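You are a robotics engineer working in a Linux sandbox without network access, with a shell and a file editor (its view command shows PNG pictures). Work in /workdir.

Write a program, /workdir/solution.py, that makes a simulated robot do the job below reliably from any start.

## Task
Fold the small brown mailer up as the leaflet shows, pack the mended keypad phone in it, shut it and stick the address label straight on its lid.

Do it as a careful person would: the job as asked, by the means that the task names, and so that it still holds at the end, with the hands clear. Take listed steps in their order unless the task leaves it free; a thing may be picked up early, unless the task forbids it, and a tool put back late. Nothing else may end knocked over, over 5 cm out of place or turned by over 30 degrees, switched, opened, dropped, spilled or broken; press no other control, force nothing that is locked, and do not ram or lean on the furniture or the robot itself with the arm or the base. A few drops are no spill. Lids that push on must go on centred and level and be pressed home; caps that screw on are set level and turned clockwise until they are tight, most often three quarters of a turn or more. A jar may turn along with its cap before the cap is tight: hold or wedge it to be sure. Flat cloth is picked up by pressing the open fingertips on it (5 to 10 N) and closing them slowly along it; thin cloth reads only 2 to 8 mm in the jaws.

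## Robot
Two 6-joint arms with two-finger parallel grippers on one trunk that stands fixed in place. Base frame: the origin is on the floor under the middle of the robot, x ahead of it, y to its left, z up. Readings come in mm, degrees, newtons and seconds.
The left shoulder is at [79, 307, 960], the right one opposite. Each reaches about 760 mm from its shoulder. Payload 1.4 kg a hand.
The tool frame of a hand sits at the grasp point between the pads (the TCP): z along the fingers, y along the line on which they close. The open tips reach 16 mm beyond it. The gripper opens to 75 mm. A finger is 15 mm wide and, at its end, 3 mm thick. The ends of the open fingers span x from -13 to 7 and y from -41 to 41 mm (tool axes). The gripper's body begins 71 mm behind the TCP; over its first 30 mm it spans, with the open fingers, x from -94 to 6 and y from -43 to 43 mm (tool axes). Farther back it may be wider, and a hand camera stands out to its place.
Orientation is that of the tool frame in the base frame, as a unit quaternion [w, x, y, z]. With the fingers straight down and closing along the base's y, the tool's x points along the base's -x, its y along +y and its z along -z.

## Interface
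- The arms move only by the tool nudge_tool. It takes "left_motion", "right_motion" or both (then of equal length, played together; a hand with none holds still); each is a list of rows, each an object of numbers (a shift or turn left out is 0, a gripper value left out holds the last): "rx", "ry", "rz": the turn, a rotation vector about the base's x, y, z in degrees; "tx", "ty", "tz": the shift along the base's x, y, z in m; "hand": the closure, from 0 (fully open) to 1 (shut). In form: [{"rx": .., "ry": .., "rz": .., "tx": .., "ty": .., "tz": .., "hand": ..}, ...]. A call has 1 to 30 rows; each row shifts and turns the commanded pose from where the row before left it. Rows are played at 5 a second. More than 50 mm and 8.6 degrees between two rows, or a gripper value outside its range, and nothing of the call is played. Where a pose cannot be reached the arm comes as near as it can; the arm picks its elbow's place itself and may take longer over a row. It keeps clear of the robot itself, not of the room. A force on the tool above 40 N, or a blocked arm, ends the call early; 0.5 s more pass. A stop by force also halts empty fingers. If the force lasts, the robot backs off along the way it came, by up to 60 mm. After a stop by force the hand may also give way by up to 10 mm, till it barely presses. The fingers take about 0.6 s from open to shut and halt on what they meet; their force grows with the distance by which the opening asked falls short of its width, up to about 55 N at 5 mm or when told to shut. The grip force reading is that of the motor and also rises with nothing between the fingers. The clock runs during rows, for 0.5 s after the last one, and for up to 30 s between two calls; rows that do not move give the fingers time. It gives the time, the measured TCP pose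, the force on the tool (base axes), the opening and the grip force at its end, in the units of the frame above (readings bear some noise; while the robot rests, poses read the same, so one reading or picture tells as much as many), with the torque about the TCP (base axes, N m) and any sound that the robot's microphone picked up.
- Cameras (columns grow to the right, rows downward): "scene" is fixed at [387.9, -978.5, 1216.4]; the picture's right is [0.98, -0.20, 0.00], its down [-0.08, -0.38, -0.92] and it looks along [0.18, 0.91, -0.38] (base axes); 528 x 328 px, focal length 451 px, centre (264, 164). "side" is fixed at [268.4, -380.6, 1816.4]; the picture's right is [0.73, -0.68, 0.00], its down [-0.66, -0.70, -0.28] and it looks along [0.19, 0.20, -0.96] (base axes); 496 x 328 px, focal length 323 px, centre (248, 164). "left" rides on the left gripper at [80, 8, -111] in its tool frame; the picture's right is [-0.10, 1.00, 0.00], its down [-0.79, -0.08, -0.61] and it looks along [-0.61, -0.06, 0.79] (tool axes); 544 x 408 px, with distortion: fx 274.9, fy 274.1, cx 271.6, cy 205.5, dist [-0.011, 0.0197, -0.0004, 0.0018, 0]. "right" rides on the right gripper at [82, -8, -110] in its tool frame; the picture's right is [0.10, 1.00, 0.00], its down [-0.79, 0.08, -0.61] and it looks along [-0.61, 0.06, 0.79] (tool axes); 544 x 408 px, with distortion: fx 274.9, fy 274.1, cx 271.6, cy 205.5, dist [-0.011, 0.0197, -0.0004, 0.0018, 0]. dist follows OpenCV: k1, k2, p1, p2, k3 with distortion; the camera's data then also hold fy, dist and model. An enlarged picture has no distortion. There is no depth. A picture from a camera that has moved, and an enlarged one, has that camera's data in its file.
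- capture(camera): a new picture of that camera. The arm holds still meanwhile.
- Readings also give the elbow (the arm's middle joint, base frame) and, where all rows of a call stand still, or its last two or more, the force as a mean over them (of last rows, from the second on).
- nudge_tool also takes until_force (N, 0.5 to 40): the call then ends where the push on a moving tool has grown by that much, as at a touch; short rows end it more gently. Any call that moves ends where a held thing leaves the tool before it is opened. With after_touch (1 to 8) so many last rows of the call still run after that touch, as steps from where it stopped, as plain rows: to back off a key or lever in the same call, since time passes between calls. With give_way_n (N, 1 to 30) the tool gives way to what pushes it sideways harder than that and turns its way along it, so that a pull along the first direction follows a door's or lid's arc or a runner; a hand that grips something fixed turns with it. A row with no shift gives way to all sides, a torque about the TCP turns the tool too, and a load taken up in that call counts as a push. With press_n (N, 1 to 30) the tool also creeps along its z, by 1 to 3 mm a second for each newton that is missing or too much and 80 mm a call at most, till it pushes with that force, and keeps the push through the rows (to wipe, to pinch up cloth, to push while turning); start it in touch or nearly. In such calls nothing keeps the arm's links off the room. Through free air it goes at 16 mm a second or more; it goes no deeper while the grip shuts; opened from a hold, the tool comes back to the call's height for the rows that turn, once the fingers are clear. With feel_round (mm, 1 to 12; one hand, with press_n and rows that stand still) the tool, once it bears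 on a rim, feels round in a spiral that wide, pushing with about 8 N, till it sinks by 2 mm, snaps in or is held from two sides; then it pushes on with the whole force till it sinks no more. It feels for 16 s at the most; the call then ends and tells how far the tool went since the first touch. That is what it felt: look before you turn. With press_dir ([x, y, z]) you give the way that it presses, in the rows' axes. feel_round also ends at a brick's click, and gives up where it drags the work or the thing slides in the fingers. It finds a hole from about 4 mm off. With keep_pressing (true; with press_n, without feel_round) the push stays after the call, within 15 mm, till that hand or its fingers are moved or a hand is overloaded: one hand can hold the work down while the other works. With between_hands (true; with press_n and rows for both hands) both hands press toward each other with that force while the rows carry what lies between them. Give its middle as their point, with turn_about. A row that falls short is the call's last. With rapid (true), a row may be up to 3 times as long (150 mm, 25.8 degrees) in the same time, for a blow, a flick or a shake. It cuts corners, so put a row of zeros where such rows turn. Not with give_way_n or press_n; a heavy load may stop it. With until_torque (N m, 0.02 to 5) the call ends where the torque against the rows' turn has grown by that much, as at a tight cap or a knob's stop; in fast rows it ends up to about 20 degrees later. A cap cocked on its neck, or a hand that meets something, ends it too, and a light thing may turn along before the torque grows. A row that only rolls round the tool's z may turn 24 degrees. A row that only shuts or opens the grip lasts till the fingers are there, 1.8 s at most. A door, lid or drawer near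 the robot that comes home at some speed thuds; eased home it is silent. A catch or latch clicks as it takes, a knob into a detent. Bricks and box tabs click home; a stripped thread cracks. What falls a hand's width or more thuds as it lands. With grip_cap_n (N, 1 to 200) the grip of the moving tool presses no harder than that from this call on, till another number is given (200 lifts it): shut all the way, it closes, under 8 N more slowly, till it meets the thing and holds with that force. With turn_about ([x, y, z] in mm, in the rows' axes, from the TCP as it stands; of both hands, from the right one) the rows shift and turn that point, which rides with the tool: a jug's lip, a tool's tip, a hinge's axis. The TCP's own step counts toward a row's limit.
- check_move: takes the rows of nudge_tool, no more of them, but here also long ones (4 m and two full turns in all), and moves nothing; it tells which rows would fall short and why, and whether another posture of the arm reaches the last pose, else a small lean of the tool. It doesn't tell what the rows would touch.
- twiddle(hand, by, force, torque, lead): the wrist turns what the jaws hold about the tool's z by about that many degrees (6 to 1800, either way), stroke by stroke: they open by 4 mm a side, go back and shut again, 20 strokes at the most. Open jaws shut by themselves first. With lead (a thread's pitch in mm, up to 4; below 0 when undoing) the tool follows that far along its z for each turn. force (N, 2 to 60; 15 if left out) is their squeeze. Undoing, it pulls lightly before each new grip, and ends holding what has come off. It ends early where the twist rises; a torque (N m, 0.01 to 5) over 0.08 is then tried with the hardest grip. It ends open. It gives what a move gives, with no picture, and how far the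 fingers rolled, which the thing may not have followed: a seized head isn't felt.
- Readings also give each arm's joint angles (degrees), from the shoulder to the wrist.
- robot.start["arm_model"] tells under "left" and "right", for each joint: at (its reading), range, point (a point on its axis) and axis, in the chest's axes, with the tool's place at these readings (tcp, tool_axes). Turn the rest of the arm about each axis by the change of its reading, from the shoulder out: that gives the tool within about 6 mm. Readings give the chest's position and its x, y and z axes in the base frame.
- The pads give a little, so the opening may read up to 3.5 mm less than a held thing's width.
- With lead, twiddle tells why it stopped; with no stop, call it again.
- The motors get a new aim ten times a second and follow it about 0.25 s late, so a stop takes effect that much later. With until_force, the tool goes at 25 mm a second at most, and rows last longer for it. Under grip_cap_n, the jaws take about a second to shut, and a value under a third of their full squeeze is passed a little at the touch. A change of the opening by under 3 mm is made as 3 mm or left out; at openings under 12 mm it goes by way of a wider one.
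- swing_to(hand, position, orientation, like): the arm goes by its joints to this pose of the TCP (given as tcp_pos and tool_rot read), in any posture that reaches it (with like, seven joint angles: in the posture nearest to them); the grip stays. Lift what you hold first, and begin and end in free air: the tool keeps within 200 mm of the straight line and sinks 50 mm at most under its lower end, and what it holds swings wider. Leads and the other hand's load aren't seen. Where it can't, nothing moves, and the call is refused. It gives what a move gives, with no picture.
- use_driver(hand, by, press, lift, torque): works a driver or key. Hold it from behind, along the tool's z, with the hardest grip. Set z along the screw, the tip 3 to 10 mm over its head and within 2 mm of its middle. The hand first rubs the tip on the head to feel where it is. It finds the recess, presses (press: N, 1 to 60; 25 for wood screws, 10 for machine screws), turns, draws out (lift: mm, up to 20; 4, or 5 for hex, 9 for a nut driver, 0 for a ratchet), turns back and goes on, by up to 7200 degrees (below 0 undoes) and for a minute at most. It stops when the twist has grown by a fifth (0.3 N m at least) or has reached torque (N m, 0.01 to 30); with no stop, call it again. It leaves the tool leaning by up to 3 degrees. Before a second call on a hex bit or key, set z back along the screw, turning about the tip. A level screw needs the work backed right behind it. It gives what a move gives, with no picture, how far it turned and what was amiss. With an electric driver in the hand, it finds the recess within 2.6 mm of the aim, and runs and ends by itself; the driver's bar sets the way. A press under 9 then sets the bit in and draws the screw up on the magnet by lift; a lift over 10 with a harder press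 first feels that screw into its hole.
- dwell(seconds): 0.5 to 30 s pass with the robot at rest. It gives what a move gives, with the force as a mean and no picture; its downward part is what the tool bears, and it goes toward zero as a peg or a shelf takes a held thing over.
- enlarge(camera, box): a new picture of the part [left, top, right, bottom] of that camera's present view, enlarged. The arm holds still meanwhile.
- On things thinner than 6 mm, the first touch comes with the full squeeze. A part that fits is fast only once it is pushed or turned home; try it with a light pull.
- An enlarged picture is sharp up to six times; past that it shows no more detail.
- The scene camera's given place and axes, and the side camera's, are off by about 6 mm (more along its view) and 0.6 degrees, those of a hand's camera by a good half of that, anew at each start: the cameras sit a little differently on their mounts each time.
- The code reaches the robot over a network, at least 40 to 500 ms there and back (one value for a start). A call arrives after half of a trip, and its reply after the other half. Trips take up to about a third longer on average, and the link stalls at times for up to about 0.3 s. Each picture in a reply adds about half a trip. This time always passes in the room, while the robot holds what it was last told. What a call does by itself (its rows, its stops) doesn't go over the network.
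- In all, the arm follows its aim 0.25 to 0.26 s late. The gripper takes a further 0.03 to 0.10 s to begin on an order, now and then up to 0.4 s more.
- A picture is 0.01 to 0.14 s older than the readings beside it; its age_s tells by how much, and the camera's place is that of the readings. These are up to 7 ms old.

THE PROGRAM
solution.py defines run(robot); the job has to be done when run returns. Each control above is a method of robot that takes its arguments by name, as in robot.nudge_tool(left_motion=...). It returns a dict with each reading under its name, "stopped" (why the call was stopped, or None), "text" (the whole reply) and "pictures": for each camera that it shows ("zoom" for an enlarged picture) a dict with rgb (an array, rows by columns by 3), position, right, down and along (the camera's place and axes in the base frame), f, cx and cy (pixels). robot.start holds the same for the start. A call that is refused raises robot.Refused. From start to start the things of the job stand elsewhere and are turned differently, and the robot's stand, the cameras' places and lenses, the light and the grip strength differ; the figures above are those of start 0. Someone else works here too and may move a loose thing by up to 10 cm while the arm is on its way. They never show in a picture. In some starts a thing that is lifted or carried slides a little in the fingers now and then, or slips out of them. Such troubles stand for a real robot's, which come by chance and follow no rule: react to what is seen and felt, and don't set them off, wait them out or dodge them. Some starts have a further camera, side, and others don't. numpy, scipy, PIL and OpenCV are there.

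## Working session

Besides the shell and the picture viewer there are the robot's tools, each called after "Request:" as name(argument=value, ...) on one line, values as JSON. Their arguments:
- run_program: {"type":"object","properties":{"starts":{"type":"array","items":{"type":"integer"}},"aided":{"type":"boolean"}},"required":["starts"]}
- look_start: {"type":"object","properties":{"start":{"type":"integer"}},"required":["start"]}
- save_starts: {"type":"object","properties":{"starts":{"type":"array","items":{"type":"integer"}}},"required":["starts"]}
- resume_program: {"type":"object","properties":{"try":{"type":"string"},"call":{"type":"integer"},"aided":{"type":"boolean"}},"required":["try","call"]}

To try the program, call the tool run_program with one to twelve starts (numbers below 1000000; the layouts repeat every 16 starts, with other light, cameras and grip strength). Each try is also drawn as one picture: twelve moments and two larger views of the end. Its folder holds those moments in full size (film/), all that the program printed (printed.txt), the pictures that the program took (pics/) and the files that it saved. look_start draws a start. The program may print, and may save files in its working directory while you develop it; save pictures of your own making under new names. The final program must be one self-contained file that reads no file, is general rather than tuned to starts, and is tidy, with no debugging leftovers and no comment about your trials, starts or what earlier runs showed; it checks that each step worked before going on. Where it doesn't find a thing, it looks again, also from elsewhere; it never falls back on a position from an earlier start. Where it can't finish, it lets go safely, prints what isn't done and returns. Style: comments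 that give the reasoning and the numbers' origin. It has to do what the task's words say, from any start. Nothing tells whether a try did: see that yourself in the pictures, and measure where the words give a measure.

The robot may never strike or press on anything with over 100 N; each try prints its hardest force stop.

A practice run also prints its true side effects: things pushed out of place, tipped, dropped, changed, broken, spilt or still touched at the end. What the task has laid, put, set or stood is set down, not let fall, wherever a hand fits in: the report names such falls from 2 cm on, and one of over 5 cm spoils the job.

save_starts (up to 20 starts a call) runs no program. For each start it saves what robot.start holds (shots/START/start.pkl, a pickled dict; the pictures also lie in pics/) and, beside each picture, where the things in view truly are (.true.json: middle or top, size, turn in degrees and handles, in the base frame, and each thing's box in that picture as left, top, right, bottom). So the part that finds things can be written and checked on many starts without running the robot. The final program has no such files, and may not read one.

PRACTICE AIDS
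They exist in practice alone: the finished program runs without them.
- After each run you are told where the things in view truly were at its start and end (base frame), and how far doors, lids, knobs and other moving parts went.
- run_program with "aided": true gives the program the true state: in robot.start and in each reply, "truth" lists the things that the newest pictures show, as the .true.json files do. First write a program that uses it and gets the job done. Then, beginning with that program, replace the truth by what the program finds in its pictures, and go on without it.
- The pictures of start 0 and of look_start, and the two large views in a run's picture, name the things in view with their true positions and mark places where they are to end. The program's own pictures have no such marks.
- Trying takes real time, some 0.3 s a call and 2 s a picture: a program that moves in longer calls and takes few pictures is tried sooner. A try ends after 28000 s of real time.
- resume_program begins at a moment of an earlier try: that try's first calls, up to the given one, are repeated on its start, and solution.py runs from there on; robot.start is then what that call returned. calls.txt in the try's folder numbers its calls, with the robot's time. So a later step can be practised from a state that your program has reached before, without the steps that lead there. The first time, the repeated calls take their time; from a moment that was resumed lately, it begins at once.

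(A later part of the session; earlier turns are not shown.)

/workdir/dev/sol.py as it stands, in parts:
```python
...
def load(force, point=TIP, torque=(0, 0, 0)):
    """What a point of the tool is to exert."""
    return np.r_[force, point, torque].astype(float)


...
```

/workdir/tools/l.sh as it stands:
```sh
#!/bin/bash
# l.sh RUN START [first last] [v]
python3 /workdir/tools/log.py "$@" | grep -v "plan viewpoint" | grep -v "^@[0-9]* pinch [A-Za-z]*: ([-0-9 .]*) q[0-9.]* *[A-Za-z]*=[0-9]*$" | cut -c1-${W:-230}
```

View /workdir/view/b.png

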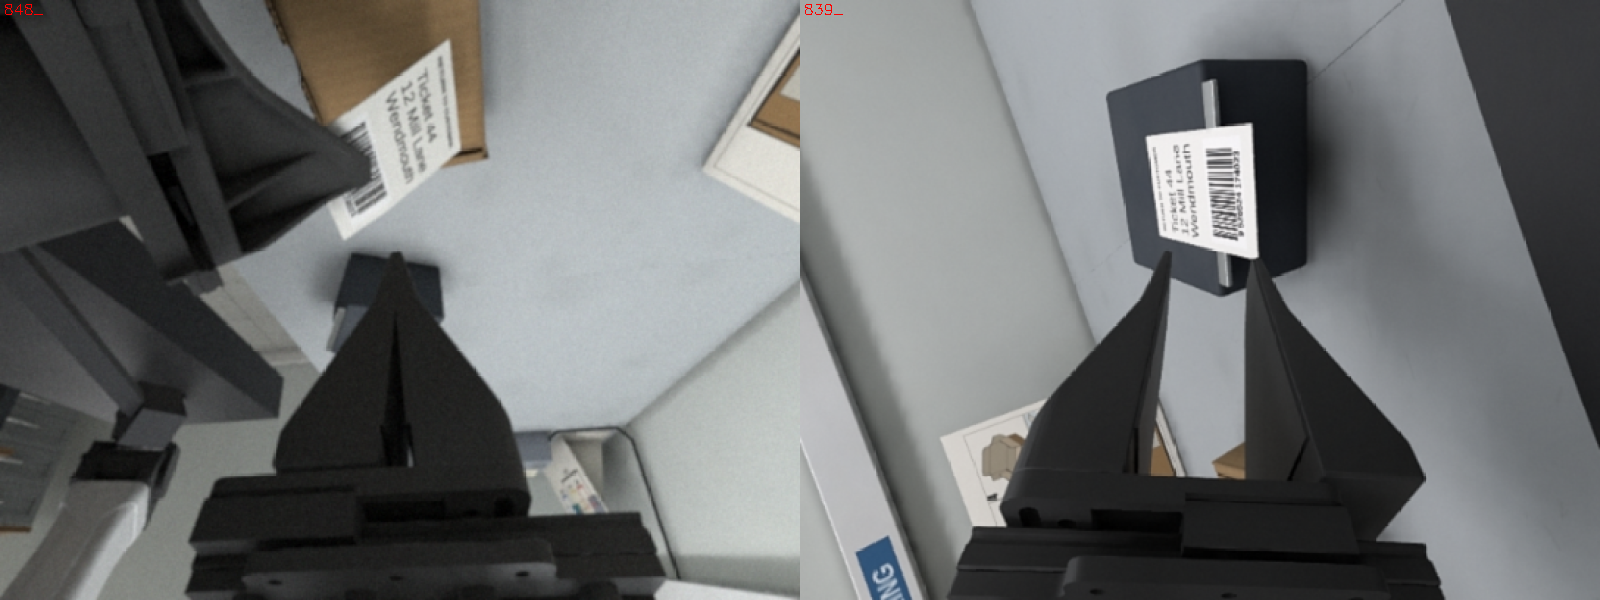

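```bash
cd /workdir; cat src/75_pushing.py; tail -26 runs/084_start1602/calls.txt | awk '{printf "%s %.1f %s; ", $1, $2-p, $4; p=$2}'; echo; sed -n 772,804p runs/084_start1607/calls.txt | awk '{printf "%s %.1f %s; ", $1, $2-p, $4; p=$2}'; echo; grep -hE "close-up|in hand|on lid|~ (gripped|peeled|looked|laid|let go|over|dabbed)" runs/082_start23/log.txt runs/083_start32/log.txt| cut -c1-170
```

```text
# ---------------------------------------------------------------------------------------------------- pushing card
# How a hand meets the card, in the mailer's frame: the tool's pose, the way it pushes, the creases that have
# changed, the opening, and the point of the tool that touches.
Touch = namedtuple("Touch", "pose push creases opening point", defaults=(0.0, TIP))
Hold = namedtuple("Hold", "arm pose opening force point", defaults=(16, TIP))  # 16 N bear the side load of any fold


class Plan:
    """A hand's way through one fold.

    key(u, x) gives the Touch at the stage u. The numbers x set the hand's posture and are chosen for room. The ways
    in and out are rows of stage, stand-off against the push and a further shift; `wide` is the opening on them.
    """

    def __init__(self, room, arm, key, entry, stages, leave, like, span, touch, other=(), wide=None, before=None):
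        self.arm, self.key, self.wide = arm, key, wide
        self.entry, self.leave = (self.dense(rows) for rows in (entry, leave))
        rows = self.entry + [(u,) for u in stages] + self.leave
        touches = [self.on_way(row, np.array(like, float)) for row in rows]
        openings, self.states = [t.opening for t in touches], [room.state(**t.creases) for t in touches]
        if before:
            self.states[:len(self.entry)] = [room.state(**before)] * len(self.entry)
        path, self.x = room.best(arm, lambda x: np.stack([self.on_way(row, x).pose for row in rows], 1), like, span,
                                 openings, self.states, touch, other)
        self.space = swept(arm, room.M @ path, openings)

    @staticmethod
    def dense(rows):
        rows = [np.pad(np.array(row, float), (0, 5 - len(row))) for row in rows]
        return [r for a, b in zip(rows, rows[1:]) for r in np.linspace(a, b, int(np.abs(b - a).max() / 25) + 2)[:-1]] + rows[-1:]

    def on_way(self, row, x=None):
        touch = self.key(row[0], self.x if x is None else x)
        if len(row) == 1:
            return touch
        return touch._replace(pose=shift(touch.pose, row[2:] - touch.push * row[1]), opening=self.wide or touch.opening)

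    def at(self, u):
        return self.key(u, self.x)


class Pusher(Surveyor):
    """Contact moves. The arms are too soft to go where they are told against card, so the load is fed forward."""

    def work(self, arm, path, opening=None, force=(0, 0, 0), point=TIP, **options):
        """A move with poses and forces in the mailer's frame."""
        forces, points = np.broadcast_arrays(np.atleast_2d(force), np.atleast_2d(point))
        loads = [load(self.M[:3, :3] @ f, p) for f, p in zip(forces, points)]
        self.go(arm, list(self.M @ np.asarray(path)), opening, loads, **options)

    def through(self, arm, touches, step=12, **options):
        self.via(arm, [self.M @ t.pose for t in touches], step, opening=[t.opening for t in touches], **options)

    def exact(self, arm, point=TIP, tolerance=2):
        """Makes up for the joints that friction has stopped short."""
        for _ in range(2):
            if np.linalg.norm(apply(arm.goal, point) - apply(arm.pose(), point)) > tolerance:
                short = arm.goal_q - SLACK * arm.heading - arm.q
                arm.offset += 0.9 * short * (short * arm.heading > 0)
                self.stay(arm, 1, rest=0)

    def approach(self, plan, cap=20):
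        first = plan.on_way(plan.entry[0])
        self.travel(plan.arm, self.M @ first.pose, first.opening, cap=cap, rest=0)

    def enter(self, plan, **options):
        self.through(plan.arm, [plan.on_way(row) for row in plan.entry[1:]], **{"free": True, **options})

    def leave(self, plan, *stages):
        """Lets the card spring back through these stages, and draws the hand out."""
        self.through(plan.arm, [plan.at(u) for u in stages] + [plan.on_way(row) for row in plan.leave], rest=0)

    def plan_hold(self, arm, like, span, other, states=None, opening=40):
        """A place for the fingertips on the card that lies on the bench: X to the hand's side, Y, and its hand_tilt.

        Apart, the two fingertips also keep the mailer from turning.
        """
        def make(x):
            return place(hand_tilt(arm.side, *x[:, 2:].T), vector(x[:, 0] * arm.side, x[:, 1], 0))[:, None]

        return Hold(arm, self.best(arm, make, like, span, opening, states, other=other)[0][0], opening)

    def hold(self, hold, high=0):
        """Presses the mailer on the bench."""
        arm, T, opening, force, point = hold._replace(pose=self.M @ hold.pose)
        self.travel(arm, shift(T, EZ * (52 + high) - T[:3, 2] * 12), opening, cap=20, rest=0)
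        self.via(arm, [shift(T, EZ * (10 + high))], step=15, rest=0, free=True)
        for share in (1, 0.8, 0.6):  # friction in the joints can pass for the 40 N that stop the robot
            path = line(arm.goal, shift(T, EZ), 5)
            ramp = np.clip(np.arange(len(path) + 3) + 2 - len(path), 0, 4) / 4
            try:
                return self.go(arm, path + path[-1:] * 3, force=[load(-EZ * force * share * f, point) for f in ramp], rest=0)
            except Stopped:
                continue
        raise Failed(f"the {arm.name} hand cannot hold the mailer down")

    def unhold(self, arm):
        self.via(arm, [shift(arm.goal, EZ * 10), shift(arm.goal, EZ * 50 - arm.goal[:3, 2] * 15)], step=15, rest=0)

    def follow(self, plan, first, last, stride, slope, force=0.5, most=18, tolerance=2.5, push=None):
        """Folds from stage to stage, and sets the push by how far the finger lags. slope: N per degree to expect."""
        arm, stages = plan.arm, np.linspace(first - stride, last + stride, 80)
        track = np.array([apply(t.pose, t.point) for t in map(plan.at, stages)])
        u, reached, stalls = first, first, 0
        seen = []  #DEV
        while stalls < 5:
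            before, was = u, force
            if u - reached < 0.7 * stride:
                u = min(last, u + stride)
                force = min(most, force + slope * (u - before))
            stalls, rows = 0 if u > before else stalls + 1, max(3, int((u - before) / 9) + 2)
            touches = [plan.at(v) for v in np.linspace(before, u, rows)[1:]]
            ways = np.array([t.push if push is None else push for t in touches])
            self.work(arm, [t.pose for t in touches], [t.opening for t in touches],
                      ways * np.linspace(was, force, rows)[1:, None], [t.point for t in touches], rest=0)
            touch, way = touches[-1], ways[-1]
            tip = self.tip(arm, touch.point)
            reached, lag = stages[np.linalg.norm(track - tip, axis=1).argmin()], (apply(touch.pose, touch.point) - tip) @ way
            seen.append("%.3g>%.3g(%.1fN e%.0f p%.0f)" % (u, reached, force, lag, np.linalg.norm(apply(touch.pose, touch.point) - tip - lag * way)))  #DEV
            if u == last and lag < tolerance:
                break
            way = self.M[:3, :3] @ way
            stiffness = min(1 / (way @ arm.compliance(touch.point) @ way), 0.6)
            force = float(np.clip(force + np.clip(lag, -8, 8) * (stiffness + 0.08), 0, most))
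        dev_log("  follow", *seen, verbose=True)  #DEV
        dev_peek(self, "followed")  #DEV
        return force

    def guide(self, plan, stages, force, most, tolerance, across):
        """Keeps a finger on its track in the upright plane that holds the axis `across`, whatever the card does."""
        arm, R, plane, force = plan.arm, self.M[:3, :3], across + EZ, np.array(force, float)
        seen = []  #DEV
        for before, u in zip(stages, stages[1:]):
            for start in (before, u, u):
                touches = [plan.at(v) for v in ((start + u) / 2, u)]
                point = touches[-1].point
                self.work(arm, [t.pose for t in touches], [t.opening for t in touches], force, point, rest=0)
                error = (apply(touches[-1].pose, point) - self.tip(arm, point)) * plane
                seen.append("%.1f:F%.0f,%.0f e%.0f,%.0f w%.0f" % (u, force @ across, force[2], error @ across, error[2], arm.width - touches[-1].opening))  #DEV
                more = np.linalg.solve(R.T @ arm.compliance(point) @ R + 0.5 * np.eye(3), error)
                force = force + 0.55 * unit(more) * min(np.linalg.norm(more), 2.5)
                force = unit(force) * min(np.linalg.norm(force), most)
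                if np.linalg.norm(error) < (1 if u == stages[-1] else 2) * tolerance:
                    break
        dev_log("  guide", " | ".join(seen), verbose=True)  #DEV
        dev_peek(self, "guided")  #DEV
        return force
717 1541.0 nudge_tool; 718 5.7 nudge_tool; 719 0.0 capture; 720 1.7 nudge_tool; 721 0.9 nudge_tool; 722 0.9 nudge_tool; 723 4.7 nudge_tool; 724 2.1 nudge_tool; 725 1.4 nudge_tool; 726 1.6 nudge_tool; 727 1.4 nudge_tool; 728 2.6 nudge_tool; 729 1.4 nudge_tool; 730 1.8 nudge_tool; 731 3.4 nudge_tool; 732 4.6 nudge_tool; 733 1.2 nudge_tool; 734 6.6 nudge_tool; 735 2.6 nudge_tool; 736 6.6 nudge_tool; 737 2.6 nudge_tool; 738 1.6 nudge_tool; 739 4.6 nudge_tool; 740 0.0 capture; 741 0.2 capture; 742 3.9 nudge_tool; 
772 1726.7 nudge_tool; 773 5.6 nudge_tool; 774 0.2 capture; 775 4.0 nudge_tool; 776 2.7 nudge_tool; 777 2.6 nudge_tool; 778 5.4 nudge_tool; 779 2.6 nudge_tool; 780 1.0 swing_to; 781 4.1 nudge_tool; 782 1.0 swing_to; 783 0.3 capture; 784 2.3 nudge_tool; 785 0.9 nudge_tool; 786 3.2 nudge_tool; 787 2.2 nudge_tool; 788 1.7 nudge_tool; 789 1.9 nudge_tool; 790 1.8 nudge_tool; 791 1.1 nudge_tool; 792 1.0 nudge_tool; 793 2.0 nudge_tool; 794 5.9 nudge_tool; 795 1.1 swing_to; 796 3.8 nudge_tool; 797 1.4 nudge_tool; 798 6.7 nudge_tool; 799 2.8 nudge_tool; 800 6.8 nudge_tool; 801 2.8 nudge_tool; 802 1.9 nudge_tool; 803 4.6 nudge_tool; 804 0.3 capture; 
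  close-up [13.7 -2.7 -7.9  0.   0.   0.7]
   ~ gripped #717 [405.  14. -86.] label {'centre': [309.0, -272.0, 822.0], 'yaw': -115.0, 'tilt': 0} True 7.0
   ~ peeled #720 [405.  14. -86.] label {'centre': [310.0, -278.0, 892.0], 'yaw': -121.0, 'tilt': 42} True 0.3
  in hand [  1.2 -12.8   3.5  -0.3  -0.7  -3.1] 0.78
   ~ looked at #726 [405.  14. -86.] label {'centre': [410.0, -5.0, 859.0], 'yaw': -87.0, 'tilt': 41} True 0.3
   ~ over #728 [405.  14. -86.] label {'centre': [417.0, -3.0, 820.0], 'yaw': -86.0, 'tilt': 41} True 0.3
   ~ laid #730 [405.  14. -86.] label {'centre': [411.0, -4.0, 800.0], 'yaw': -86.0, 'tilt': 2} True 0.3
   ~ let go #736 [405.  14. -86.] label {'centre': [408.0, -5.0, 792.0], 'yaw': -86.0, 'tilt': 5} True 14.2
   ~ dabbed #746 [404.  14. -86.] label {'centre': [408.0, -5.0, 789.0], 'yaw': -86.0, 'tilt': 3} True 0.0
  on lid [ 0.8  4.6 -0.4  0.2] 0.6
  close-up [-3.9  0.4  2.2  0.   0.   0.9]
   ~ gripped #583 [427. -23. -91.] label {'centre': [488.0, -431.0, 823.0], 'yaw': -94.0, 'tilt': 0} True 0.3
   ~ peeled #585 [427. -23. -91.] label {'centre': [485.0, -432.0, 893.0], 'yaw': -94.0, 'tilt': 40} True 0.3
  in hand [ 2.3 -0.6  2.6 -0.9  0.7 -0.7] 0.82
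   ~ looked at #589 [427. -23. -91.] label {'centre': [434.0, -35.0, 848.0], 'yaw': -91.0, 'tilt': 40} True 0.3
   ~ over #593 [427. -23. -91.] label {'centre': [435.0, -38.0, 821.0], 'yaw': -90.0, 'tilt': 39} True 0.3
   ~ laid #595 [427. -23. -91.] label {'centre': [432.0, -40.0, 796.0], 'yaw': -91.0, 'tilt': 2} True 0.3
   ~ let go #601 [427. -23. -91.] label {'centre': [429.0, -40.0, 790.0], 'yaw': -91.0, 'tilt': 3} True 14.2
   ~ dabbed #611 [427. -23. -91.] label {'centre': [430.0, -40.0, 789.0], 'yaw': -91.0, 'tilt': 3} True 0.0
  on lid [-3.8  5.5 -0.   0.5] 0.64
```

```bash
cd /workdir; cat src/30_arm.py src/45_moves.py
```

```text
# ---------------------------------------------------------------------------------------------------- the arms
HANDS = {-1: "left", 1: "right"}
JOINTS = [0, 1, 3, 4, 5, 6]  # the third of the seven readings belongs to no joint
OPEN = 75.0
TIP = np.array([0, 0, 16.0])  # the point between the fingertips, in the tool's frame
# What the joints do under load, from the readings beside camera poses: the servo's stiffness (N m per radian), the
# give of the link that no reading shows (radians per N m), its slack, and the lag that friction usually causes.
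SERVO = np.array([80, 80, 80, 10, 10, 10.0])
GIVE = np.array([0, 0.045, -0.07, 0.72, 0.85, 0]) * RAD
SLACK = np.array([-0.165, -0.07, -0.04, -0.02, -0.06, -0.03]) * RAD
FRICTION = np.array([0.2, 1.0, 0.95, 0.75, 0.7, 0.6]) * RAD
MASSES = np.array([1.47, 0.98, 0.47, 0.40, 0.55])  # kg: upper arm, forearm, two wrist links, gripper
UNCALIBRATED = np.eye(18)[16] * -0.9  # see Arm.calibrate; both shoulder mounts nod by about 0.9 degrees


def place(R, p, point=TIP):
    """Tool poses with the rotations R that put a point of the tool at p. Takes whole arrays."""
    R = np.asarray(R)
    p = np.asarray(p, float) - (R @ np.asarray(point, float)[..., None])[..., 0]
    T = np.zeros(p.shape[:-1] + (4, 4))
    T[..., :3, :3], T[..., :3, 3], T[..., 3, 3] = R, p, 1
    return T


def read_pose(reply, hand):
    w, x, y, z = reply[hand + "_tool_rot"]
    return pose(Rotation.from_quat([x, y, z, w]).as_matrix(), reply[hand + "_tcp_pos"])


def camera_pose(picture):
    R = np.stack([picture["right"], picture["down"], picture["along"]], 1)
    return pose(Rotation.from_matrix(R).as_matrix(), picture["position"])


class Chain:
    """The arm as its readings see it. Joint angles are in radians."""

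    def __init__(self, model, chest):
        self.home = np.radians(model["at"])[JOINTS]
        self.limits = np.radians(model["range"])[JOINTS]
        self.points = np.array(model["point"])[JOINTS] + chest
        self.axes = unit(np.array(model["axis"])[JOINTS])
        R = Rotation.from_matrix(np.array(model["tool_axes"]).T).as_matrix()
        self.tool = pose(R, np.array(model["tcp"]) + chest)

    def links(self, q):
        """The tool's pose, and a point on each joint's axis and its direction."""
        R, p, points, directions = np.eye(3), np.zeros(3), np.empty((6, 3)), np.empty((6, 3))
        for i in range(6):
            points[i], directions[i] = R @ self.points[i] + p, R @ self.axes[i]
            R = R @ from_rotvec(self.axes[i] * (q[i] - self.home[i]))
            p = points[i] - R @ self.points[i]
        return pose(R, p) @ self.tool, points, directions

    def forward(self, q):
        return self.links(q)[0]

    def jacobian(self, q):
        T, points, directions = self.links(q)
        return T, np.vstack([np.cross(directions, T[:3, 3] - points).T, directions.T])

    def inverse(self, T, q, limited=True):
        """Joint angles for T, from q on, and the mm that they fall short (a radian counts as 200 mm)."""
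        weights = np.array([1, 1, 1, 200, 200, 200.0])
        for _ in range(40):
            now, J = self.jacobian(q)
            error, J = diff(T, now) * weights, J * weights[:, None]
            if np.abs(error).max() < 0.01:
                break
            step = np.linalg.solve(J.T @ J + 10 * np.eye(6), J.T @ error)
            q = q + step * min(1, 0.4 / np.abs(step).max())
            q = np.clip(q, *self.limits.T) if limited else q
        return q, np.linalg.norm(error)


class Arm:
    """One soft arm: where its tool truly is, and what to command so that it gets somewhere and pushes there.

    A joint stops short of its command by its friction, and gives way to a load like a spring. Both are added to
    the commands beforehand, which makes the arm exact in free air and lets it press with a chosen force.
    """

    def __init__(self, side, start):
        self.side, self.name = side, HANDS[side]
        self.chain = Chain(start["arm_model"][self.name], np.round(start["chest position"], -1))
        self.read(start)
        self.command_q = self.q.copy()
        self.nominal_mount = inv(read_pose(start, self.name)) @ camera_pose(start["pictures"][self.name])
        self.offset, self.friction = np.zeros(6), FRICTION.copy()
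        self.doubt = np.tile(np.diag([0.15, 0.3]) ** 2 * RAD ** 2, (6, 1, 1))  # of offset and friction
        self.opening, self.load, self.travelled = OPEN, np.zeros(9), np.zeros(6)
        self.cargo = None  # points of a thing that it carries, in the tool's frame
        self.calibrate(UNCALIBRATED)
        self.restart(start)

    def calibrate(self, x):
        """x: six joint zeros, shift and turn of the camera's mount, shift and turn of the shoulder."""
        shoulder = pose(None, self.chain.points[0])
        self.zero = x[:6] * RAD
        self.mount = self.nominal_mount @ pose(from_rotvec(x[9:12] * RAD), x[6:9])
        self.base = shoulder @ pose(from_rotvec(x[15:18] * RAD), x[12:15]) @ inv(shoulder)
        self.goal, self.goal_q = self.pose(), self.q.copy()

    def read(self, reply):
        rough = np.radians(reply[self.name + "_joint angles"])[JOINTS]
        self.q = self.chain.inverse(read_pose(reply, self.name), rough, limited=False)[0]
        self.width = reply[self.name + "_width"]

    def restart(self, reply):
        """After a stop, the robot takes the place it has reached for its command, though not exactly."""
        self.command, self.command_q = read_pose(reply, self.name), self.q.copy()
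        self.goal, self.goal_q = self.pose(), self.q.copy()
        self.heading, self.adrift = np.zeros(6), True

    def gravity(self, q):
        T, points, directions = self.chain.links(q)
        centres = np.array([points[1:3].mean(0), points[2:4].mean(0), points[4], points[5], apply(T, (-45, 0, -110))])
        borne = MASSES * (np.arange(1, 6) >= np.arange(6)[:, None])
        lever = ((centres - points[:, None]) * borne[..., None]).sum(1) / 1000
        return -9.81 * (directions[:, 0] * lever[:, 1] - directions[:, 1] * lever[:, 0])

    def friction_at(self, q):
        """The shoulder's friction grows with the weight it bears."""
        return self.friction + np.eye(6)[1] * 0.13 * RAD * (abs(self.gravity(q)[1]) - 7)

    def bent(self):
        """The joint angles with the give and slack that the readings miss."""
        lag, friction = self.command_q - self.q, self.friction_at(self.q)
        torque = SERVO * (lag - self.offset - np.clip(lag - self.offset, -friction, friction))
        return self.q + GIVE * (self.gravity(self.q) - torque) + SLACK * np.clip(lag / FRICTION, -1, 1)

    def pose(self):
        return self.base @ self.chain.forward(self.bent() + self.zero)

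    def compliance(self, point):
        """How far a point of the tool gives way, in mm per N."""
        T, J = self.chain.jacobian(self.q)
        moves = J[:3] + np.cross(J[3:].T, T[:3, :3] @ point).T
        return moves @ np.diag(1 / SERVO + GIVE) @ moves.T / 1000

    def plan(self, path, loads):
        """The poses to command for a path of true poses. A load is force, point of the tool, and torque (N mm)."""
        q, resting, heading, travelled, commands = self.goal_q, self.q, self.heading, np.zeros(6), []
        for T, load in zip(path, loads):
            q, short = self.chain.inverse(inv(self.base) @ T, q + self.zero + GIVE * self.gravity(q))
            if short > (15 if T is path[-1] else 60):  # on the way, it may come as near as it can
                raise Failed(f"the {self.name} arm does not reach")
            q = q - self.zero - GIVE * self.gravity(q)
            step = q - resting
            moving = np.abs(step) > 0.12 * RAD
            travelled = np.where(moving & (np.sign(step) != heading), 0, travelled) + np.abs(step) * moving
            heading, resting = np.where(moving, np.sign(step), heading), np.where(moving, q, resting)
            wrench = np.r_[load[:3], np.cross(T[:3, :3] @ load[3:6], load[:3]) + load[6:]]
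            spring = self.chain.jacobian(q)[1].T @ wrench / 1000 * (1 / SERVO + GIVE)
            commands.append(q + self.offset + heading * (0.9 * self.friction_at(q) - SLACK) + spring)
        state = dict(goal=path[-1], goal_q=q, heading=heading, travelled=travelled, load=loads[-1], command_q=commands[-1])
        return [self.chain.forward(c) for c in commands], state

    def learn(self):
        """After a move through free air, a Kalman filter per joint updates its offset and its friction."""
        lag = self.command_q - self.q - self.offset - self.heading * self.friction_at(self.q)
        self.doubt += np.diag([0.05, 0.03]) ** 2 * RAD ** 2
        for i in np.flatnonzero(self.travelled > 0.8 * RAD):
            seen = np.array([1, self.heading[i]])
            gain = self.doubt[i] @ seen / (seen @ self.doubt[i] @ seen + (0.2 * RAD) ** 2)
            self.offset[i] += gain[0] * np.clip(lag[i], -RAD, RAD)
            self.friction[i] += gain[1] * np.clip(lag[i], -RAD, RAD)
            self.doubt[i] -= np.outer(gain, seen @ self.doubt[i])


def load(force, point=TIP, torque=(0, 0, 0)):
    """What a point of the tool is to exert."""
    return np.r_[force, point, torque].astype(float)


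def padded(values, n):
    values = list(values)
    return values + values[-1:] * (n - len(values))


class Rig:
    """Both arms behind the robot's calls."""

    def __init__(self, robot):
        self.robot = robot
        self.arms = {side: Arm(side, robot.start) for side in HANDS}
        self.clicks = 0

    def call(self, name, **arguments):
        reply = getattr(self.robot, name)(**arguments)
        dev_call(self, name, reply)  #DEV
        self.clicks += "click" in reply["text"]
        if "left_tcp_pos" in reply:
            for arm in self.arms.values():
                arm.read(reply)
        return reply

    def play(self, moves, rest=1, free=False, cap=None, resumes=4):
        """moves: arm -> (true poses, openings, loads), one row each; shorter lists hold their last value."""
        n = max(len(path) for path, _, _ in moves.values())
        moves = {arm: [padded(values, n) for values in move] for arm, move in moves.items()}
        plans = {arm: arm.plan(path, loads) for arm, (path, _, loads) in moves.items()}
        rows, source = {arm: [] for arm in moves}, []
        for k in range(n):
            steps = {arm: diff(plan[k], plan[k - 1] if k else arm.command) for arm, (plan, _) in plans.items()}
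            parts = int(np.ceil(max(max(1, np.linalg.norm(d[:3]) / 49, np.linalg.norm(d[3:]) / RAD / 8.5)
                                    for d in steps.values())))  # a row may have 50 mm and 8.6 degrees
            source += [k] * parts
            for arm, d in steps.items():
                row = np.r_[d[:3] / parts / 1000, d[3:] / RAD / parts, np.clip(1 - moves[arm][1][k] / OPEN, 0, 1)]
                rows[arm] += [dict(zip(("tx", "ty", "tz", "rx", "ry", "rz", "hand"), row.tolist()))] * parts
        source += [n - 1] * rest
        for arm, (plan, state) in plans.items():
            vars(arm).update(state, command=plan[-1], opening=moves[arm][1][-1])
            rows[arm] += [{"hand": rows[arm][-1]["hand"]}] * rest
        options, heard = {} if cap is None else {"grip_cap_n": cap}, ""
        for first in range(0, len(source), 30):
            reply = self.call("nudge_tool", **{a.name + "_motion": rows[a][first:first + 30] for a in moves}, **options)
            stopped, heard = reply["stopped"], heard + reply["text"]
            if stopped:
                # A stop lets go of both arms' commands, also of an arm that only stood and pressed.
                for arm in self.arms.values():
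                    if arm not in moves and arm.load[:3].any():
                        moves[arm] = [[arm.goal] * n, [arm.opening] * n, [arm.load] * n]
                    arm.restart(reply)
                # Card that slips off a finger counts as a thing lost, but is no reason to stop folding.
                if "left the tool" in stopped and resumes:
                    row = [int(word) for word in stopped.split() if word.isdigit()][:1] or [1]
                    k = source[min(first + row[0], len(source)) - 1]
                    left = {arm: [values[k:] for values in move] for arm, move in moves.items()}
                    return self.play(left, rest, False, cap, resumes - 1)
                raise Stopped(stopped)
        for arm in moves:
            arm.adrift |= f"{arm.name} hand out of reach" in heard
            if free and arm.adrift and not arm.load[:3].any():
                self.anchor(arm)
            elif free:
                arm.learn()

    def anchor(self, arm):
        """Rows are relative, so after a stop the robot's command is not exactly known. A swing sets it anew."""
        arm.command_q = arm.command_q - arm.offset
        arm.command = arm.chain.forward(arm.command_q)
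        x, y, z, w = Rotation.from_matrix(arm.command[:3, :3]).as_quat().tolist()
        try:
            self.call("swing_to", hand=arm.name, position=arm.command[:3, 3].tolist(), orientation=[w, x, y, z],
                      like=np.insert(np.degrees(arm.command_q), 2, 0).tolist())
        except self.robot.Refused as refusal:
            dev_log("  swing refused", refusal)  #DEV
            arm.restart(self.call("dwell", seconds=0.5))
            return
        arm.offset, arm.adrift = np.zeros(6), False
        arm.doubt[:, 0], arm.doubt[:, :, 0], arm.doubt[:, 0, 0] = 0, 0, (0.15 * RAD) ** 2
        dev_log("  anchored", arm.name, *[(a.command_q - a.q) / RAD for a in self.arms.values()], verbose=True)  #DEV

    def dwell(self, seconds):
        self.call("dwell", seconds=seconds)


# ---------------------------------------------------------------------------------------------------- moving
class Mover(Room):
    """Moves of the hands that all steps share."""

    def __init__(self, robot):
        super().__init__()
        self.rig = Rig(robot)
        self.arms = self.rig.arms

    def tip(self, arm, point=TIP):
        """Where a point of the tool is, in the mailer's frame."""
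        return apply(inv(self.M) @ arm.pose(), point)

    def together(self, moves, **options):
        """moves: arm -> (poses, opening, force). Opening and force are one value or a list; None keeps the opening."""
        full = {}
        for arm, (path, opening, force) in moves.items():
            loads = [f if len(f) == 9 else load(f) for f in np.atleast_2d(np.zeros(3) if force is None else force)]
            full[arm] = (path, np.atleast_1d(arm.opening if opening is None else opening), loads)
        self.rig.play(full, **options)

    def go(self, arm, path, opening=None, force=None, **options):
        self.together({arm: (path, opening, force)}, **options)

    def stay(self, arm, rows, opening=None, force=None, **options):
        self.go(arm, [arm.goal] * rows, opening, force, **options)

    def via(self, arm, keys, step=8, turn=5, opening=None, force=None, **options):
        """Straight from one key pose to the next."""
        path, openings = [arm.goal], [arm.opening]
        for T, width in zip(keys, np.broadcast_to(arm.opening if opening is None else opening, len(keys))):
            part = line(path[-1], T, step, turn)
            path += part
            openings += list(np.linspace(openings[-1], width, len(part) + 1)[1:])
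        self.go(arm, path[1:], openings[1:], force, **options)

    def route(self, arm, goal, opening, other):
        """The shortest of some detours (higher, farther out, nearer) that is clear: poses, openings and spare room."""
        def numbers(T):
            back, lean, spin = Rotation.from_matrix(AHEAD.T @ T[:3, :3] @ UPRIGHT.T).as_euler("XYZ", degrees=True)
            return np.r_[apply(T, TIP), lean * arm.side, back, wrap(spin * arm.side - 30) + 30]  # as the wrist turns

        def poses(x):
            return place(AHEAD @ hand_turn(arm.side, x[..., 3:]), x[..., :3])

        start, end, routes = numbers(arm.goal), numbers(goal), []
        for height in (0, 815, 850, 900, 960):
            a, b = (np.r_[x[:2], max(x[2], height), x[3:]] for x in (start, end))
            routes += [(start, a, a + (b - a) * np.repeat([0.5, turn], 3) - (near, arm.side * out, 0, 0, 0, 0), b, end)
                       for turn in (0.5, 0, 1) for out in (0, 80, 160) for near in (0, 80, 150)]
        routes = np.array(routes)
        widths = np.array([arm.opening, arm.opening, (arm.opening + opening) / 2, opening, opening])
        t = np.linspace(0, 1, 7)[1:, None]
        samples = poses((routes[:, :-1, None] * (1 - t) + routes[:, 1:, None] * t).reshape(len(routes), -1, 6))
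        sampled_widths = np.interp(np.arange(1, 25) / 6, range(5), widths)
        spare = self.spare(arm, samples[:1], sampled_widths, other=other)
        if spare[0] < 8:
            spare = self.spare(arm, samples, sampled_widths, other=other)
        lengths = np.linalg.norm(np.diff(routes[:len(spare)], axis=1), axis=-1).sum(1)
        k = np.argmax(np.minimum(spare, 8) - lengths / 100)
        path, openings = [], []
        for i, (a, b) in enumerate(zip(routes[k], routes[k][1:])):
            n = int(np.ceil(max(np.linalg.norm((b - a)[:3]) / 40, np.abs(b - a)[3:].sum() / 9)))
            pause = 2 * (n > 0 and i < 3 and k > 0 and spare[k] < 8)  # the lagging arm would cut a tight corner
            path += padded(poses(np.linspace(a, b, n + 1)[1:]), n + pause) if n else []
            openings += padded(np.linspace(widths[i], widths[i + 1], n + 1)[1:], n + pause)
        dev_route(self, arm, samples[k:k + 1], sampled_widths, other, spare[k])  #DEV
        return path or [goal], openings[:-1] + [opening], spare[k]

    def standing(self, arm):
        return swept(arm, [arm.goal], arm.opening)

    def travel(self, arm, goal, opening=None, **options):
        path, openings, spare = self.route(arm, goal, arm.opening if opening is None else opening,
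                                           self.standing(self.arms[-arm.side]))
        if spare < -25:
            raise Failed(f"no way for the {arm.name} hand")
        self.go(arm, path, openings, **{"free": True, **options})

    def travel_both(self, goals, opening, **options):
        """goals: side -> pose. The hands go at the same time if they stay apart, else one after the other."""
        routes = {self.arms[side]: self.route(self.arms[side], T, opening, ()) for side, T in goals.items()}
        n = max(len(path) for path, _, _ in routes.values())
        a, b = (body(arm, np.array(padded(path, n)), padded(widths, n))[0] for arm, (path, widths, _) in routes.items())
        if apart(a, b) > 0 and min(spare for _, _, spare in routes.values()) > -25:
            self.together({arm: (path, widths, None) for arm, (path, widths, _) in routes.items()}, free=True, **options)
            return
        blocked = {s: self.route(self.arms[s], T, opening, self.standing(self.arms[-s]))[2] for s, T in goals.items()}
        for side in sorted(goals, key=blocked.get, reverse=True):
            self.travel(self.arms[side], goals[side], opening, **options)
```

```bash
cd /workdir; cat runs/0[78]*/log.txt | grep -h "note#" | sed 's/note#[0-9]*//; s/[0-9.-]\+/N/g' | cut -c1-260 | sort | uniq -c | sort -rn | head -20; grep -n "out of reach" runs/0[78]*/log.txt | cut -c1-330 | tail -8; cat src/40_room.py
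```

```text
     85    stopped in row N (left hand): the held thing left the tool; the commanded pose is now the measured one
     50    heard: click, click
     44    right hand out of reach, approached as far as the arm can: row N (row N: the arm would meet the other arm; short by N mm and N degrees)
     41    stopped in row N (right hand): the held thing left the tool; the commanded pose is now the measured one
     14    stopped in row N (right hand): the force on the tool passed its limit at N N (the readings are from after the stop); the commanded pose is now the measured one
     12    left hand out of reach, approached as far as the arm can: row N (row N: the arm would meet the other arm; short by N mm and N degrees)
      9    left hand out of reach, approached as far as the arm can: row N (row N: the arm would meet the robot's body; short by N mm and N degrees)
      6    the left forearm leant on something, up to N N
      6    stopped in row N (left hand): the force on the tool passed its limit at N N (the readings are from after the stop); the commanded pose is now the measured one
      4    left hand out of reach, approached as far as the arm can: row N (row N: the arm would meet the other arm; short by N mm and N degrees) | the left forearm leant on something, up to N N
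      2    stopped in row N (right hand): the force on the tool passed its limit at N N (the readings are from after the stop) (hand on the other arm); the commanded pose is now the measured one
      2    left hand out of reach, approached as far as the arm can: row N (row N: joint N at its end (N is at the shoulder); short by N mm and N degrees)
      1    the right forearm leant on something, up to N N
      1    the left upper arm leant on something, up to N N | stopped in row N (left hand): the held thing left the tool; the commanded pose is now the measured one
      1    the left upper arm leant on something, up to N N
      1    the left forearm leant on something, up to N N | stopped (left hand): the arm was blocked; the commanded pose is now the measured one
      1    stopped in row N (left hand): the force on the tool passed its limit at N N (the readings are from after the stop) (hand on the other arm); the commanded pose is now the measured one
      1    right hand out of reach, approached as far as the arm can: row N (row N: the arm would meet the robot's body; short by N mm and N degrees)
      1    right hand out of reach, approached as far as the arm can: row N (row N: the arm would meet the other arm; short by N mm and N degrees) | the left forearm leant on something, up to N N
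      1    right hand out of reach, approached as far as the arm can: row N (row N: the arm would meet the other arm; short by N mm and N degrees) | heard: click, click
runs/079_start23/log.txt:133:  note#566 left hand out of reach, approached as far as the arm can: row 2 (row 2: the arm would meet the other arm; short by 16.0 mm and 4.0 degrees) | the left forearm leant on something, up to 5 N
runs/079_start29/log.txt:117:  note#560 left hand out of reach, approached as far as the arm can: row 1 (row 1: the arm would meet the other arm; short by 13.0 mm and 3.0 degrees) | the left forearm leant on something, up to 5 N
runs/081_start41/log.txt:163:  note#500 left hand out of reach, approached as far as the arm can: row 1 (row 1: the arm would meet the other arm; short by 4.0 mm and 3.0 degrees)
runs/081_start41/log.txt:182:  note#563 left hand out of reach, approached as far as the arm can: row 2 (row 2: the arm would meet the other arm; short by 6.0 mm and 3.0 degrees)
runs/081_start41/log.txt:183:  note#564 left hand out of reach, approached as far as the arm can: row 1 (row 1: the arm would meet the other arm; short by 11.0 mm and 6.0 degrees)
runs/083_start32/log.txt:95:  note#522 left hand out of reach, approached as far as the arm can: row 1 (row 1: the arm can't take that pose from this posture; short by 0.0 mm and 3.0 degrees)
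runs/083_start41/log.txt:168:  note#452 left hand out of reach, approached as far as the arm can: row 4 (row 4: the arm would meet the other arm; short by 18.0 mm and 4.0 degrees)
runs/083_start41/log.txt:290:  note#609 right hand out of reach, approached as far as the arm can: row 3 (row 3: the arm would meet the other arm; short by 17.0 mm and 3.0 degrees) | heard: click, click


# ---------------------------------------------------------------------------------------------------- clearance
AHEAD = rot(EZ, -90)  # the mailer's axes when its front faces the robot
UPRIGHT = axes(-EZ, -EY)  # fingers down, closing along X, the camera toward the mailer's front


def hand_turn(side, angles):
    """The tool's rotation in the mailer's axes, for arrays of (lean, back, spin).

    From UPRIGHT, spin swings the camera to the hand's own side, lean tips the wrist to that side, and back tips
    it toward the mailer's front.
    """
    lean, back, spin = np.moveaxis(np.asarray(angles, float), -1, 0)
    return turned("XYZ", back, side * lean, side * spin) @ UPRIGHT


def hand_tilt(side, tilt, azimuth, spin=0):
    """The rotation that tips the wrist toward an azimuth (0: the front, 90: its own side), both fingertips level."""
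    return turned("ZXZ", side * azimuth, tilt, side * spin) @ UPRIGHT


def posture(arm, T):
    """Closed-form inverse kinematics for whole arrays of poses, with the link lengths of the arm model.

    Gives the degrees that are left to the nearest joint limit, and points along wrist, forearm and upper arm.
    """
    upper, fore, wrist_link, s = 264.0, 252.2, 74.0, -arm.side
    shoulder, R = np.array([60, 300 * s, 960.0]), T[..., :3, :3]
    wrist = R @ (-44, 0, -166.3) + T[..., :3, 3] - shoulder
    x, z, outward = R[..., 0], R[..., 2], unit(wrist * (1, 1, 0))
    pitch = np.arctan2((z * outward).sum(-1), z[..., 2]) % (2 * np.pi)
    along = outward * np.sin(pitch)[..., None] + EZ * np.cos(pitch)[..., None]
    across = outward * np.cos(pitch)[..., None] - EZ * np.sin(pitch)[..., None]
    knuckle = wrist - wrist_link * along
    r, h = (knuckle * outward).sum(-1) - 20, knuckle[..., 2]
    bend = np.arccos(np.clip((r * r + h * h - upper ** 2 - fore ** 2) / (2 * upper * fore), -1, 1))
    lift = np.arctan2(r, h) - np.arctan2(fore * np.sin(bend), upper + fore * np.cos(bend))
    q = np.stack([-s * np.arctan2(wrist[..., 1], wrist[..., 0]), lift, bend + 13.76 * RAD,
                  pitch - lift - bend - 13.76 * RAD, np.arccos(np.clip(-s * (z * np.cross(EZ, outward)).sum(-1), -1, 1)),
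                  np.arctan2((x * np.cross(-s * z, across)).sum(-1), (x * across).sum(-1))], -1)
    margin = np.minimum(q - arm.chain.limits[:, 0], arm.chain.limits[:, 1] - q).min(-1) / RAD
    margin = np.minimum(margin, (upper + fore - np.hypot(r, h)) / 2)
    elbow = outward * (20 + upper * np.sin(lift))[..., None] + EZ * upper * np.cos(lift)[..., None]
    points = [wrist - across * 45, wrist - across * 70] + [knuckle + (elbow - knuckle) * t for t in np.linspace(0, 1, 6)]
    return margin, np.stack(points + [elbow * t for t in (0.75, 0.5, 0.25, 0)], -2) + shoulder


def hand_spheres():
    """The shut hand as spheres: centre, radius, the finger it moves with (-1, 0, 1), and the gap it should keep."""
    spheres = []
    for finger in (-1, 1):
        for z in (13, 5, -5, -17, -30, -44, -60):  # a finger thickens toward its root, and its -x side slopes out
            r = 1.5 + (16 - z) * 0.1
            back = -5 if z > 10 else -13 - max(0, 4 - z) * 1.05
            spheres += [(x, finger * r, z, r + 1, finger, 3 * (z < -10))
                        for x in np.linspace(6 - r, back + r, int(max(2, (6 - back) / max(2 * r, 8) + 1)))]
    spheres += [(x, y, -85, 15, 0, 6) for x in (-80, -56, -32, -8) for y in (-30, -10, 10, 30)]  # rail
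    spheres += [(-44, 0, z, 31, 0, 10) for z in (-110, -135, -160, -185)]  # motor
    spheres += [(x, 0, -113, 7, 0, 12) for x in (0, 20, 40, 60)] + [(88, 0, -120, 22, 0, 8)]  # camera on its stalk
    return np.array(spheres)


HAND = hand_spheres()
RADIUS = np.r_[HAND[:, 3], 33, 33, 42, [40] * 9]  # the hand's spheres, then those of the arm
KEEP = np.r_[HAND[:, 5], [12] * 12]  # 0 marks the fingertips
FINGER = np.r_[HAND[:, 4] != 0, [False] * 12]


def body(arm, T, opening):
    """The centres of the arm's spheres at the poses T, and the margin to its joint limits."""
    margin, links = posture(arm, T)
    local = HAND[:, :3] + np.asarray(opening, float)[..., None, None] / 2 * HAND[:, 4:5] * EY
    return np.concatenate([local @ np.swapaxes(T[..., :3, :3], -1, -2) + T[..., None, :3, 3], links], -2), margin


def shunned(radius):
    """How far a sphere has to stay from the other arm: the robot refuses to come closer, above all at its wrists."""
    return radius + np.where(radius > 32, 15, 8)


def apart(a, b):
    """The room left between two arms, whose spheres are at a and b at the same moments."""
    return (np.linalg.norm(a[:, :, None] - b[:, None], axis=-1) - shunned(RADIUS) - shunned(RADIUS)[:, None]).min()


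def swept(arm, T, opening):
    """The space that an arm takes up over the poses T: a search tree for each size of sphere."""
    centres = body(arm, np.asarray(T), opening)[0].reshape(-1, len(RADIUS), 3)
    sizes = (0, 5, 10, 15, 22, 33, 42)
    return [(cKDTree(centres[:, (RADIUS > low) & (RADIUS <= high)].reshape(-1, 3)), shunned(high))
            for low, high in zip(sizes, sizes[1:])]


def block_gap(points, block):
    T, half = block
    return np.linalg.norm(np.maximum(np.abs(apply(inv(T), points)) - half, 0), axis=-1)


class Room:
    """What is known of the things on the bench, and the search for hand poses that keep clear of them."""

    def __init__(self):
        self.M = None  # the mailer's pose
        self.angles = dict.fromkeys(CREASES, 0.0)
        self.cramp = 0.0  # the mm of room that the plans made so far lack
        self.blocks = {"trunk": (pose(None, (0, 0, 426)), np.array([TRUNK, 900, 426]))}  # pose and half sizes

    def state(self, **changes):
        return {**self.angles, **changes}

    def all_but(self, *names):
        return {name: block for name, block in self.blocks.items() if name not in names}

    def spot(self, name, x, y, off, changes):
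        """The point `off` mm off the outer face of a panel, at (x, y) of the flat blank, in the mailer's frame."""
        return apply(frames(self.state(**changes))[name], (x, y, -CARD - off))

    def card_gaps(self, points, angles):
        """The distances from points to each panel that does not lie on the bench."""
        for name, F in frames(angles).items():
            if F[2, 2] < 0.999 or abs(F[2, 3]) > CARD:
                p = apply(inv(self.M @ F), points)
                yield name, np.hypot(np.maximum(PANELS[name].outline.distance(p), 0),
                                     np.maximum(np.abs(p[..., 2] + CARD / 2) - CARD / 2, 0))

    def gaps(self, arm, T, opening, states=None, touch=(), other=()):
        """Spare room of each candidate path T[n], by what limits it. states: the creases at each pose of the paths.

        The fingers may meet the panels in `touch`; `other` is the space swept by the other arm.
        """
        centres, margin = body(arm, T, opening)
        need = RADIUS + KEEP
        gaps = {"reach": (margin - 6).min(-1) * 1.5, "bench": (centres[..., 2] - TABLE - need)[..., KEEP > 0].min((1, 2))}
        if arm.cargo is not None:
            points = arm.cargo @ np.swapaxes(T[..., :3, :3], -1, -2) + T[..., None, :3, 3]
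            gaps["cargo"] = np.min([gap for _, gap in self.card_gaps(points, self.angles)]
                                   + [block_gap(points, block) for block in self.blocks.values()], 0).min((1, 2)) - 10
        camera = centres[..., len(HAND) - 1:len(HAND), :]  # the one part of the hand that can meet its own upper arm
        gaps["own arm"] = np.linalg.norm(camera - centres[..., -5:, :], axis=-1).min((1, 2)) - 100
        for name, block in self.blocks.items():
            gaps[name] = (block_gap(centres, block) - need - 10).min((1, 2))
        states = [] if self.M is None else states or [self.angles]
        for k, angles in enumerate(states):
            points = centres[:, k:k + 1] if len(states) == centres.shape[1] else centres
            for name, gap in self.card_gaps(points, angles):
                gap = gap - need
                gap = np.where(KEEP == 0, 99, gap + 12 * FINGER) if name in touch else gap + 8 * (KEEP == 0)
                gaps[name] = np.minimum(gaps.get(name, 99), gap.min((1, 2)))
        for tree, radius in other:
            gap = (tree.query(centres, distance_upper_bound=130)[0] - radius - shunned(RADIUS)).min((1, 2))
            gaps["other arm"] = np.minimum(gaps.get("other arm", 99), gap)
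        return gaps

    def spare(self, *arguments, **options):
        return np.min(list(self.gaps(*arguments, **options).values()), 0)

    def best(self, arm, make, like, span, opening, states=None, touch=(), other=(), pull=6):
        """Searches like +- span for the numbers whose path make(x), in the mailer's frame, has the most room.

        10 mm to spare are enough; beyond that, numbers near `like` win. Gives the path and the numbers.
        """
        like, span, rng = np.array(like, float), np.array(span, float), np.random.default_rng(0)
        tries = np.vstack([0 * like, rng.uniform(-1, 1, (160, len(like))) * (span > 0)])
        for generation in range(5):
            if generation == 0 and self.spare(arm, self.M @ make(like[None]), opening, states, touch, other)[0] >= 10:
                kept = tries[:1]
                break
            spare = self.spare(arm, self.M @ make(like + tries * span), opening, states, touch, other)
            kept = tries[np.argsort(pull * np.sqrt((tries ** 2).mean(1)) - np.minimum(spare, 10))[:10]]
            noise = rng.normal(0, 0.25 * 0.7 ** generation, (80, len(like)))
            tries = np.vstack([kept, np.clip(np.repeat(kept, 8, 0) + noise, -1, 1) * (span > 0)])
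        x = like + kept[0] * span
        path = make(x[None])
        gaps = {name: gap[0] for name, gap in self.gaps(arm, self.M @ path, opening, states, touch, other).items()}
        dev_plan(self, arm, x, gaps)  #DEV
        self.cramp += max(0, -min(gaps.values()))
        if min(gaps.values()) < -15 or gaps["reach"] < -6:
            raise Failed(f"no room for the {arm.name} hand ({min(gaps, key=gaps.get)})")
        return path[0], x
```

```bash
cd /workdir; for r in 082_start23 082_start19 082_start34; do grep -hE "^  bench|^  label|misfits" runs/$r/verbose.txt | cut -c1-200; grep -hE "close-up|in hand" runs/$r/log.txt; done; python3 - <<'E'
import json,glob
for s in range(16):
    t=json.load(open(glob.glob('/workdir/shots/%d/pics/*side*.true.json'%s)[0])) if glob.glob('/workdir/shots/%d/pics/*side*.true.json'%s) else json.load(open(glob.glob('/workdir/shots/%d/pics/*scene*.true.json'%s)[0]))
    print(s,[(x['centre'],x['yaw']) for x in t['things'] if x['name']=='address label'],end='; ')
E
W=200 tools/l.sh 082 23 | tail -22 | cut -c1-200; ls runs/082_start23/pics | grep png | tail -22 | tr '\n' ' '
```

```text
  misfits [0.3 0.6 0.5 0.3 0.4 0.1 0.5 0.6 0.7 1.1 0.5 0.6 0.6 0.3]
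  label [ 314.3 -274.9 -115.8  815. ] 0.45 0.94 1
  bench 150.0 396.0 [674.  60. -90.] phone [555.9 282.9 -53. ] label [ 314.3 -274.9 -115.8]
  label [ 328.1 -277.5 -115.1  807.1] 0.82 0.98 1
  close-up [13.7 -2.7 -7.9  0.   0.   0.7]
  in hand [  1.2 -12.8   3.5  -0.3  -0.7  -3.1] 0.78
  misfits [0.4 0.3 0.4 0.6 0.1 0.2 1.  1.  0.3 1.1 1.  0.8 0.5]
  label [ 387.6 -364.3  -97.9  815. ] 0.49 0.96 1
  bench 150.0 248.0 [638.2 -85.2 -98. ] phone [333.  184.7  -7.7] label [ 387.6 -364.3  -97.9]
  label [ 390.1 -366.5  -97.3  811.4] 0.84 1.0 1
  close-up [ 2.5 -2.2 -3.6  0.   0.   0.6]
  in hand [ 9.  -8.7  4.2  0.9 -1.1 -6.3] 0.81
  misfits [1.  0.3 1.6 0.7 1.2 0.5 0.6 1.9 1.5 0.5 0.7 0.7 0.9 0.7]
  label [ 353.  -323.1 -101.9  815. ] 0.41 0.95 1
  bench 150.0 348.0 [ 602.8    5.5 -106. ] phone [405.5 242.1  22.2] label [ 353.  -323.1 -101.9]
  label [ 352.4 -322.5 -101.3  816.2] 0.87 1.0 1
  close-up [-0.7  0.6  1.2  0.   0.   0.5]
  in hand [ 8.  -4.3 -0.   1.5 -0.9 -7.5] 0.89
0 [([486.0, -431.0, 815.0], -94.0)]; 1 [([596.0, -310.0, 815.0], -122.0)]; 2 [([354.0, -321.0, 815.0], -101.0)]; 3 [([389.0, -367.0, 815.0], -98.0)]; 4 [([496.0, -251.0, 815.0], -121.0)]; 5 [([480.0, -381.0, 815.0], -72.0)]; 6 [([614.0, -246.0, 815.0], -69.0)]; 7 [([309.0, -271.0, 815.0], -115.0)]; 8 [([470.0, -283.0, 815.0], -109.0)]; 9 [([382.0, -178.0, 815.0], -95.0)]; 10 [([524.0, -251.0, 815.0], -97.0)]; 11 [([558.0, -243.0, 815.0], -70.0)]; 12 [([604.0, -274.0, 815.0], -76.0)]; 13 [([474.0, -252.0, 815.0], -106.0)]; 14 [([375.0, -426.0, 815.0], -77.0)]; 15 [([458.0, -235.0, 815.0], -91.0)]; @279 raise_front: (392 7 -81.) Lfear=-7 Rfear=-7 front=84
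@303 fold_ear 1 back: (407 23 -68.) Rbear=37
@324 fold_ear 1 back: station [406.7 23.1 -67.6] 10.0 -> (0.0, ([410, 10, -88])) 1; way 51; (411 9 -88.) 
@335 fold_ear 1 back: (411 9 -88.) Rbear=84 back=66
@352 fold_ear 1 front: plan right feeder -40; plan right label -14; station [411.2 9 -88.1] inf -> ((9.5), ([450, 70, -82])) 14; move phone [380 355 0]; phone lies [4.6 0.2 0.5]; (411 9 -88.) 
@368 fold_ear 1 front: plan right feeder -40; plan right label -14; station [410.6 9.2 -88.1] inf -> ((9.5), ([450, 70, -82])) 14; way 54; (451 67 -83.) 
@379 fold_ear 1 front: plan right feeder -40; plan right label -13; (456 70 -80.) Rfear=94 front=77
@397 fold_ear -1 back: station [456.4 70.3 -79.8] 12.0 -> (0.0, ([410, 10, -88])) 1; way 51; (413 10 -88.) 
@408 fold_ear -1 back: (413 10 -88.) Lbear=85
@426 fold_ear -1 front: (414 11 -88.) Lfear=86 Rfear=97
@444 lift_side -1: (412 11 -88.) Lout=40 <Ltop=6(1!)>
@468 roll_side -1: !left the tool; !click; (414 3 -89.) Lout=90 back=87 front=87 Lin=0 Ltop=0 Lfear=0 Lbear=0
@520 lift_side 1: plan right feeder -17; station [414.2 2.6 -88.8] inf -> ((2.0), ([410, 70, -82])) 2; way 49; (411 67 -82.) 
@531 lift_side 1: (411 67 -81.) Rin=25 Rout=41
@555 roll_side 1: !left the tool; !click; (413 68 -80.) Rout=90 Rin=0 Rfear=0 Rbear=0
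@600 pack: phone lies [-1.9 -3.2 -2 ]; (412 68 -80.) Rwing=4 front=90
@616 fold_wing 1: plan right reach -15; station [411.8 68 -80.5] inf -> (0.0, ([410, 10, -88])) 1; way 133; (409 15 -88.) 
@627 fold_wing 1: (408 12 -88.) Rwing=81 <Rwing=81(86!)>
@644 fold_wing -1: (407 14 -87.) Lwing=83 <Rwing=81(86!)>
@661 fold_tuck: (409 15 -87.) back=90 lid=-4 tuck=56 <Rwing=82(87!)>
@678 shut_lid: !left the tool; (413 11 -86.) Rout=94 lid=86 tuck=90 <Lwing=83(89!)> <Rwing=82(89!)>
@712 stick_label: close-up [13.7 -2.7 -7.9 0 0 0.7]; !left the tool; in hand [1.2 -12.8 3.5 -0.3 -0.7 -3.1] 0.78; (411 13 -86.) Rout=91 <Lwing=83(89!)> <Rwing=82(89!)> on lid [0.8 4.6 -0.4 0.2] 0.6; E
705_zoom.png 720_left.png 721_right.png 722_zoom.png 738_left.png 739_right.png 740_zoom.png 773_left.png 774_right.png 775_zoom.png 778_right.png 781_zoom.png 784_zoom.png 789_left.png 790_zoom.png 792_zoom.png 794_zoom.png 800_zoom.png 811_zoom.png 814_left.png 815_right.png 816_zoom.png 
```

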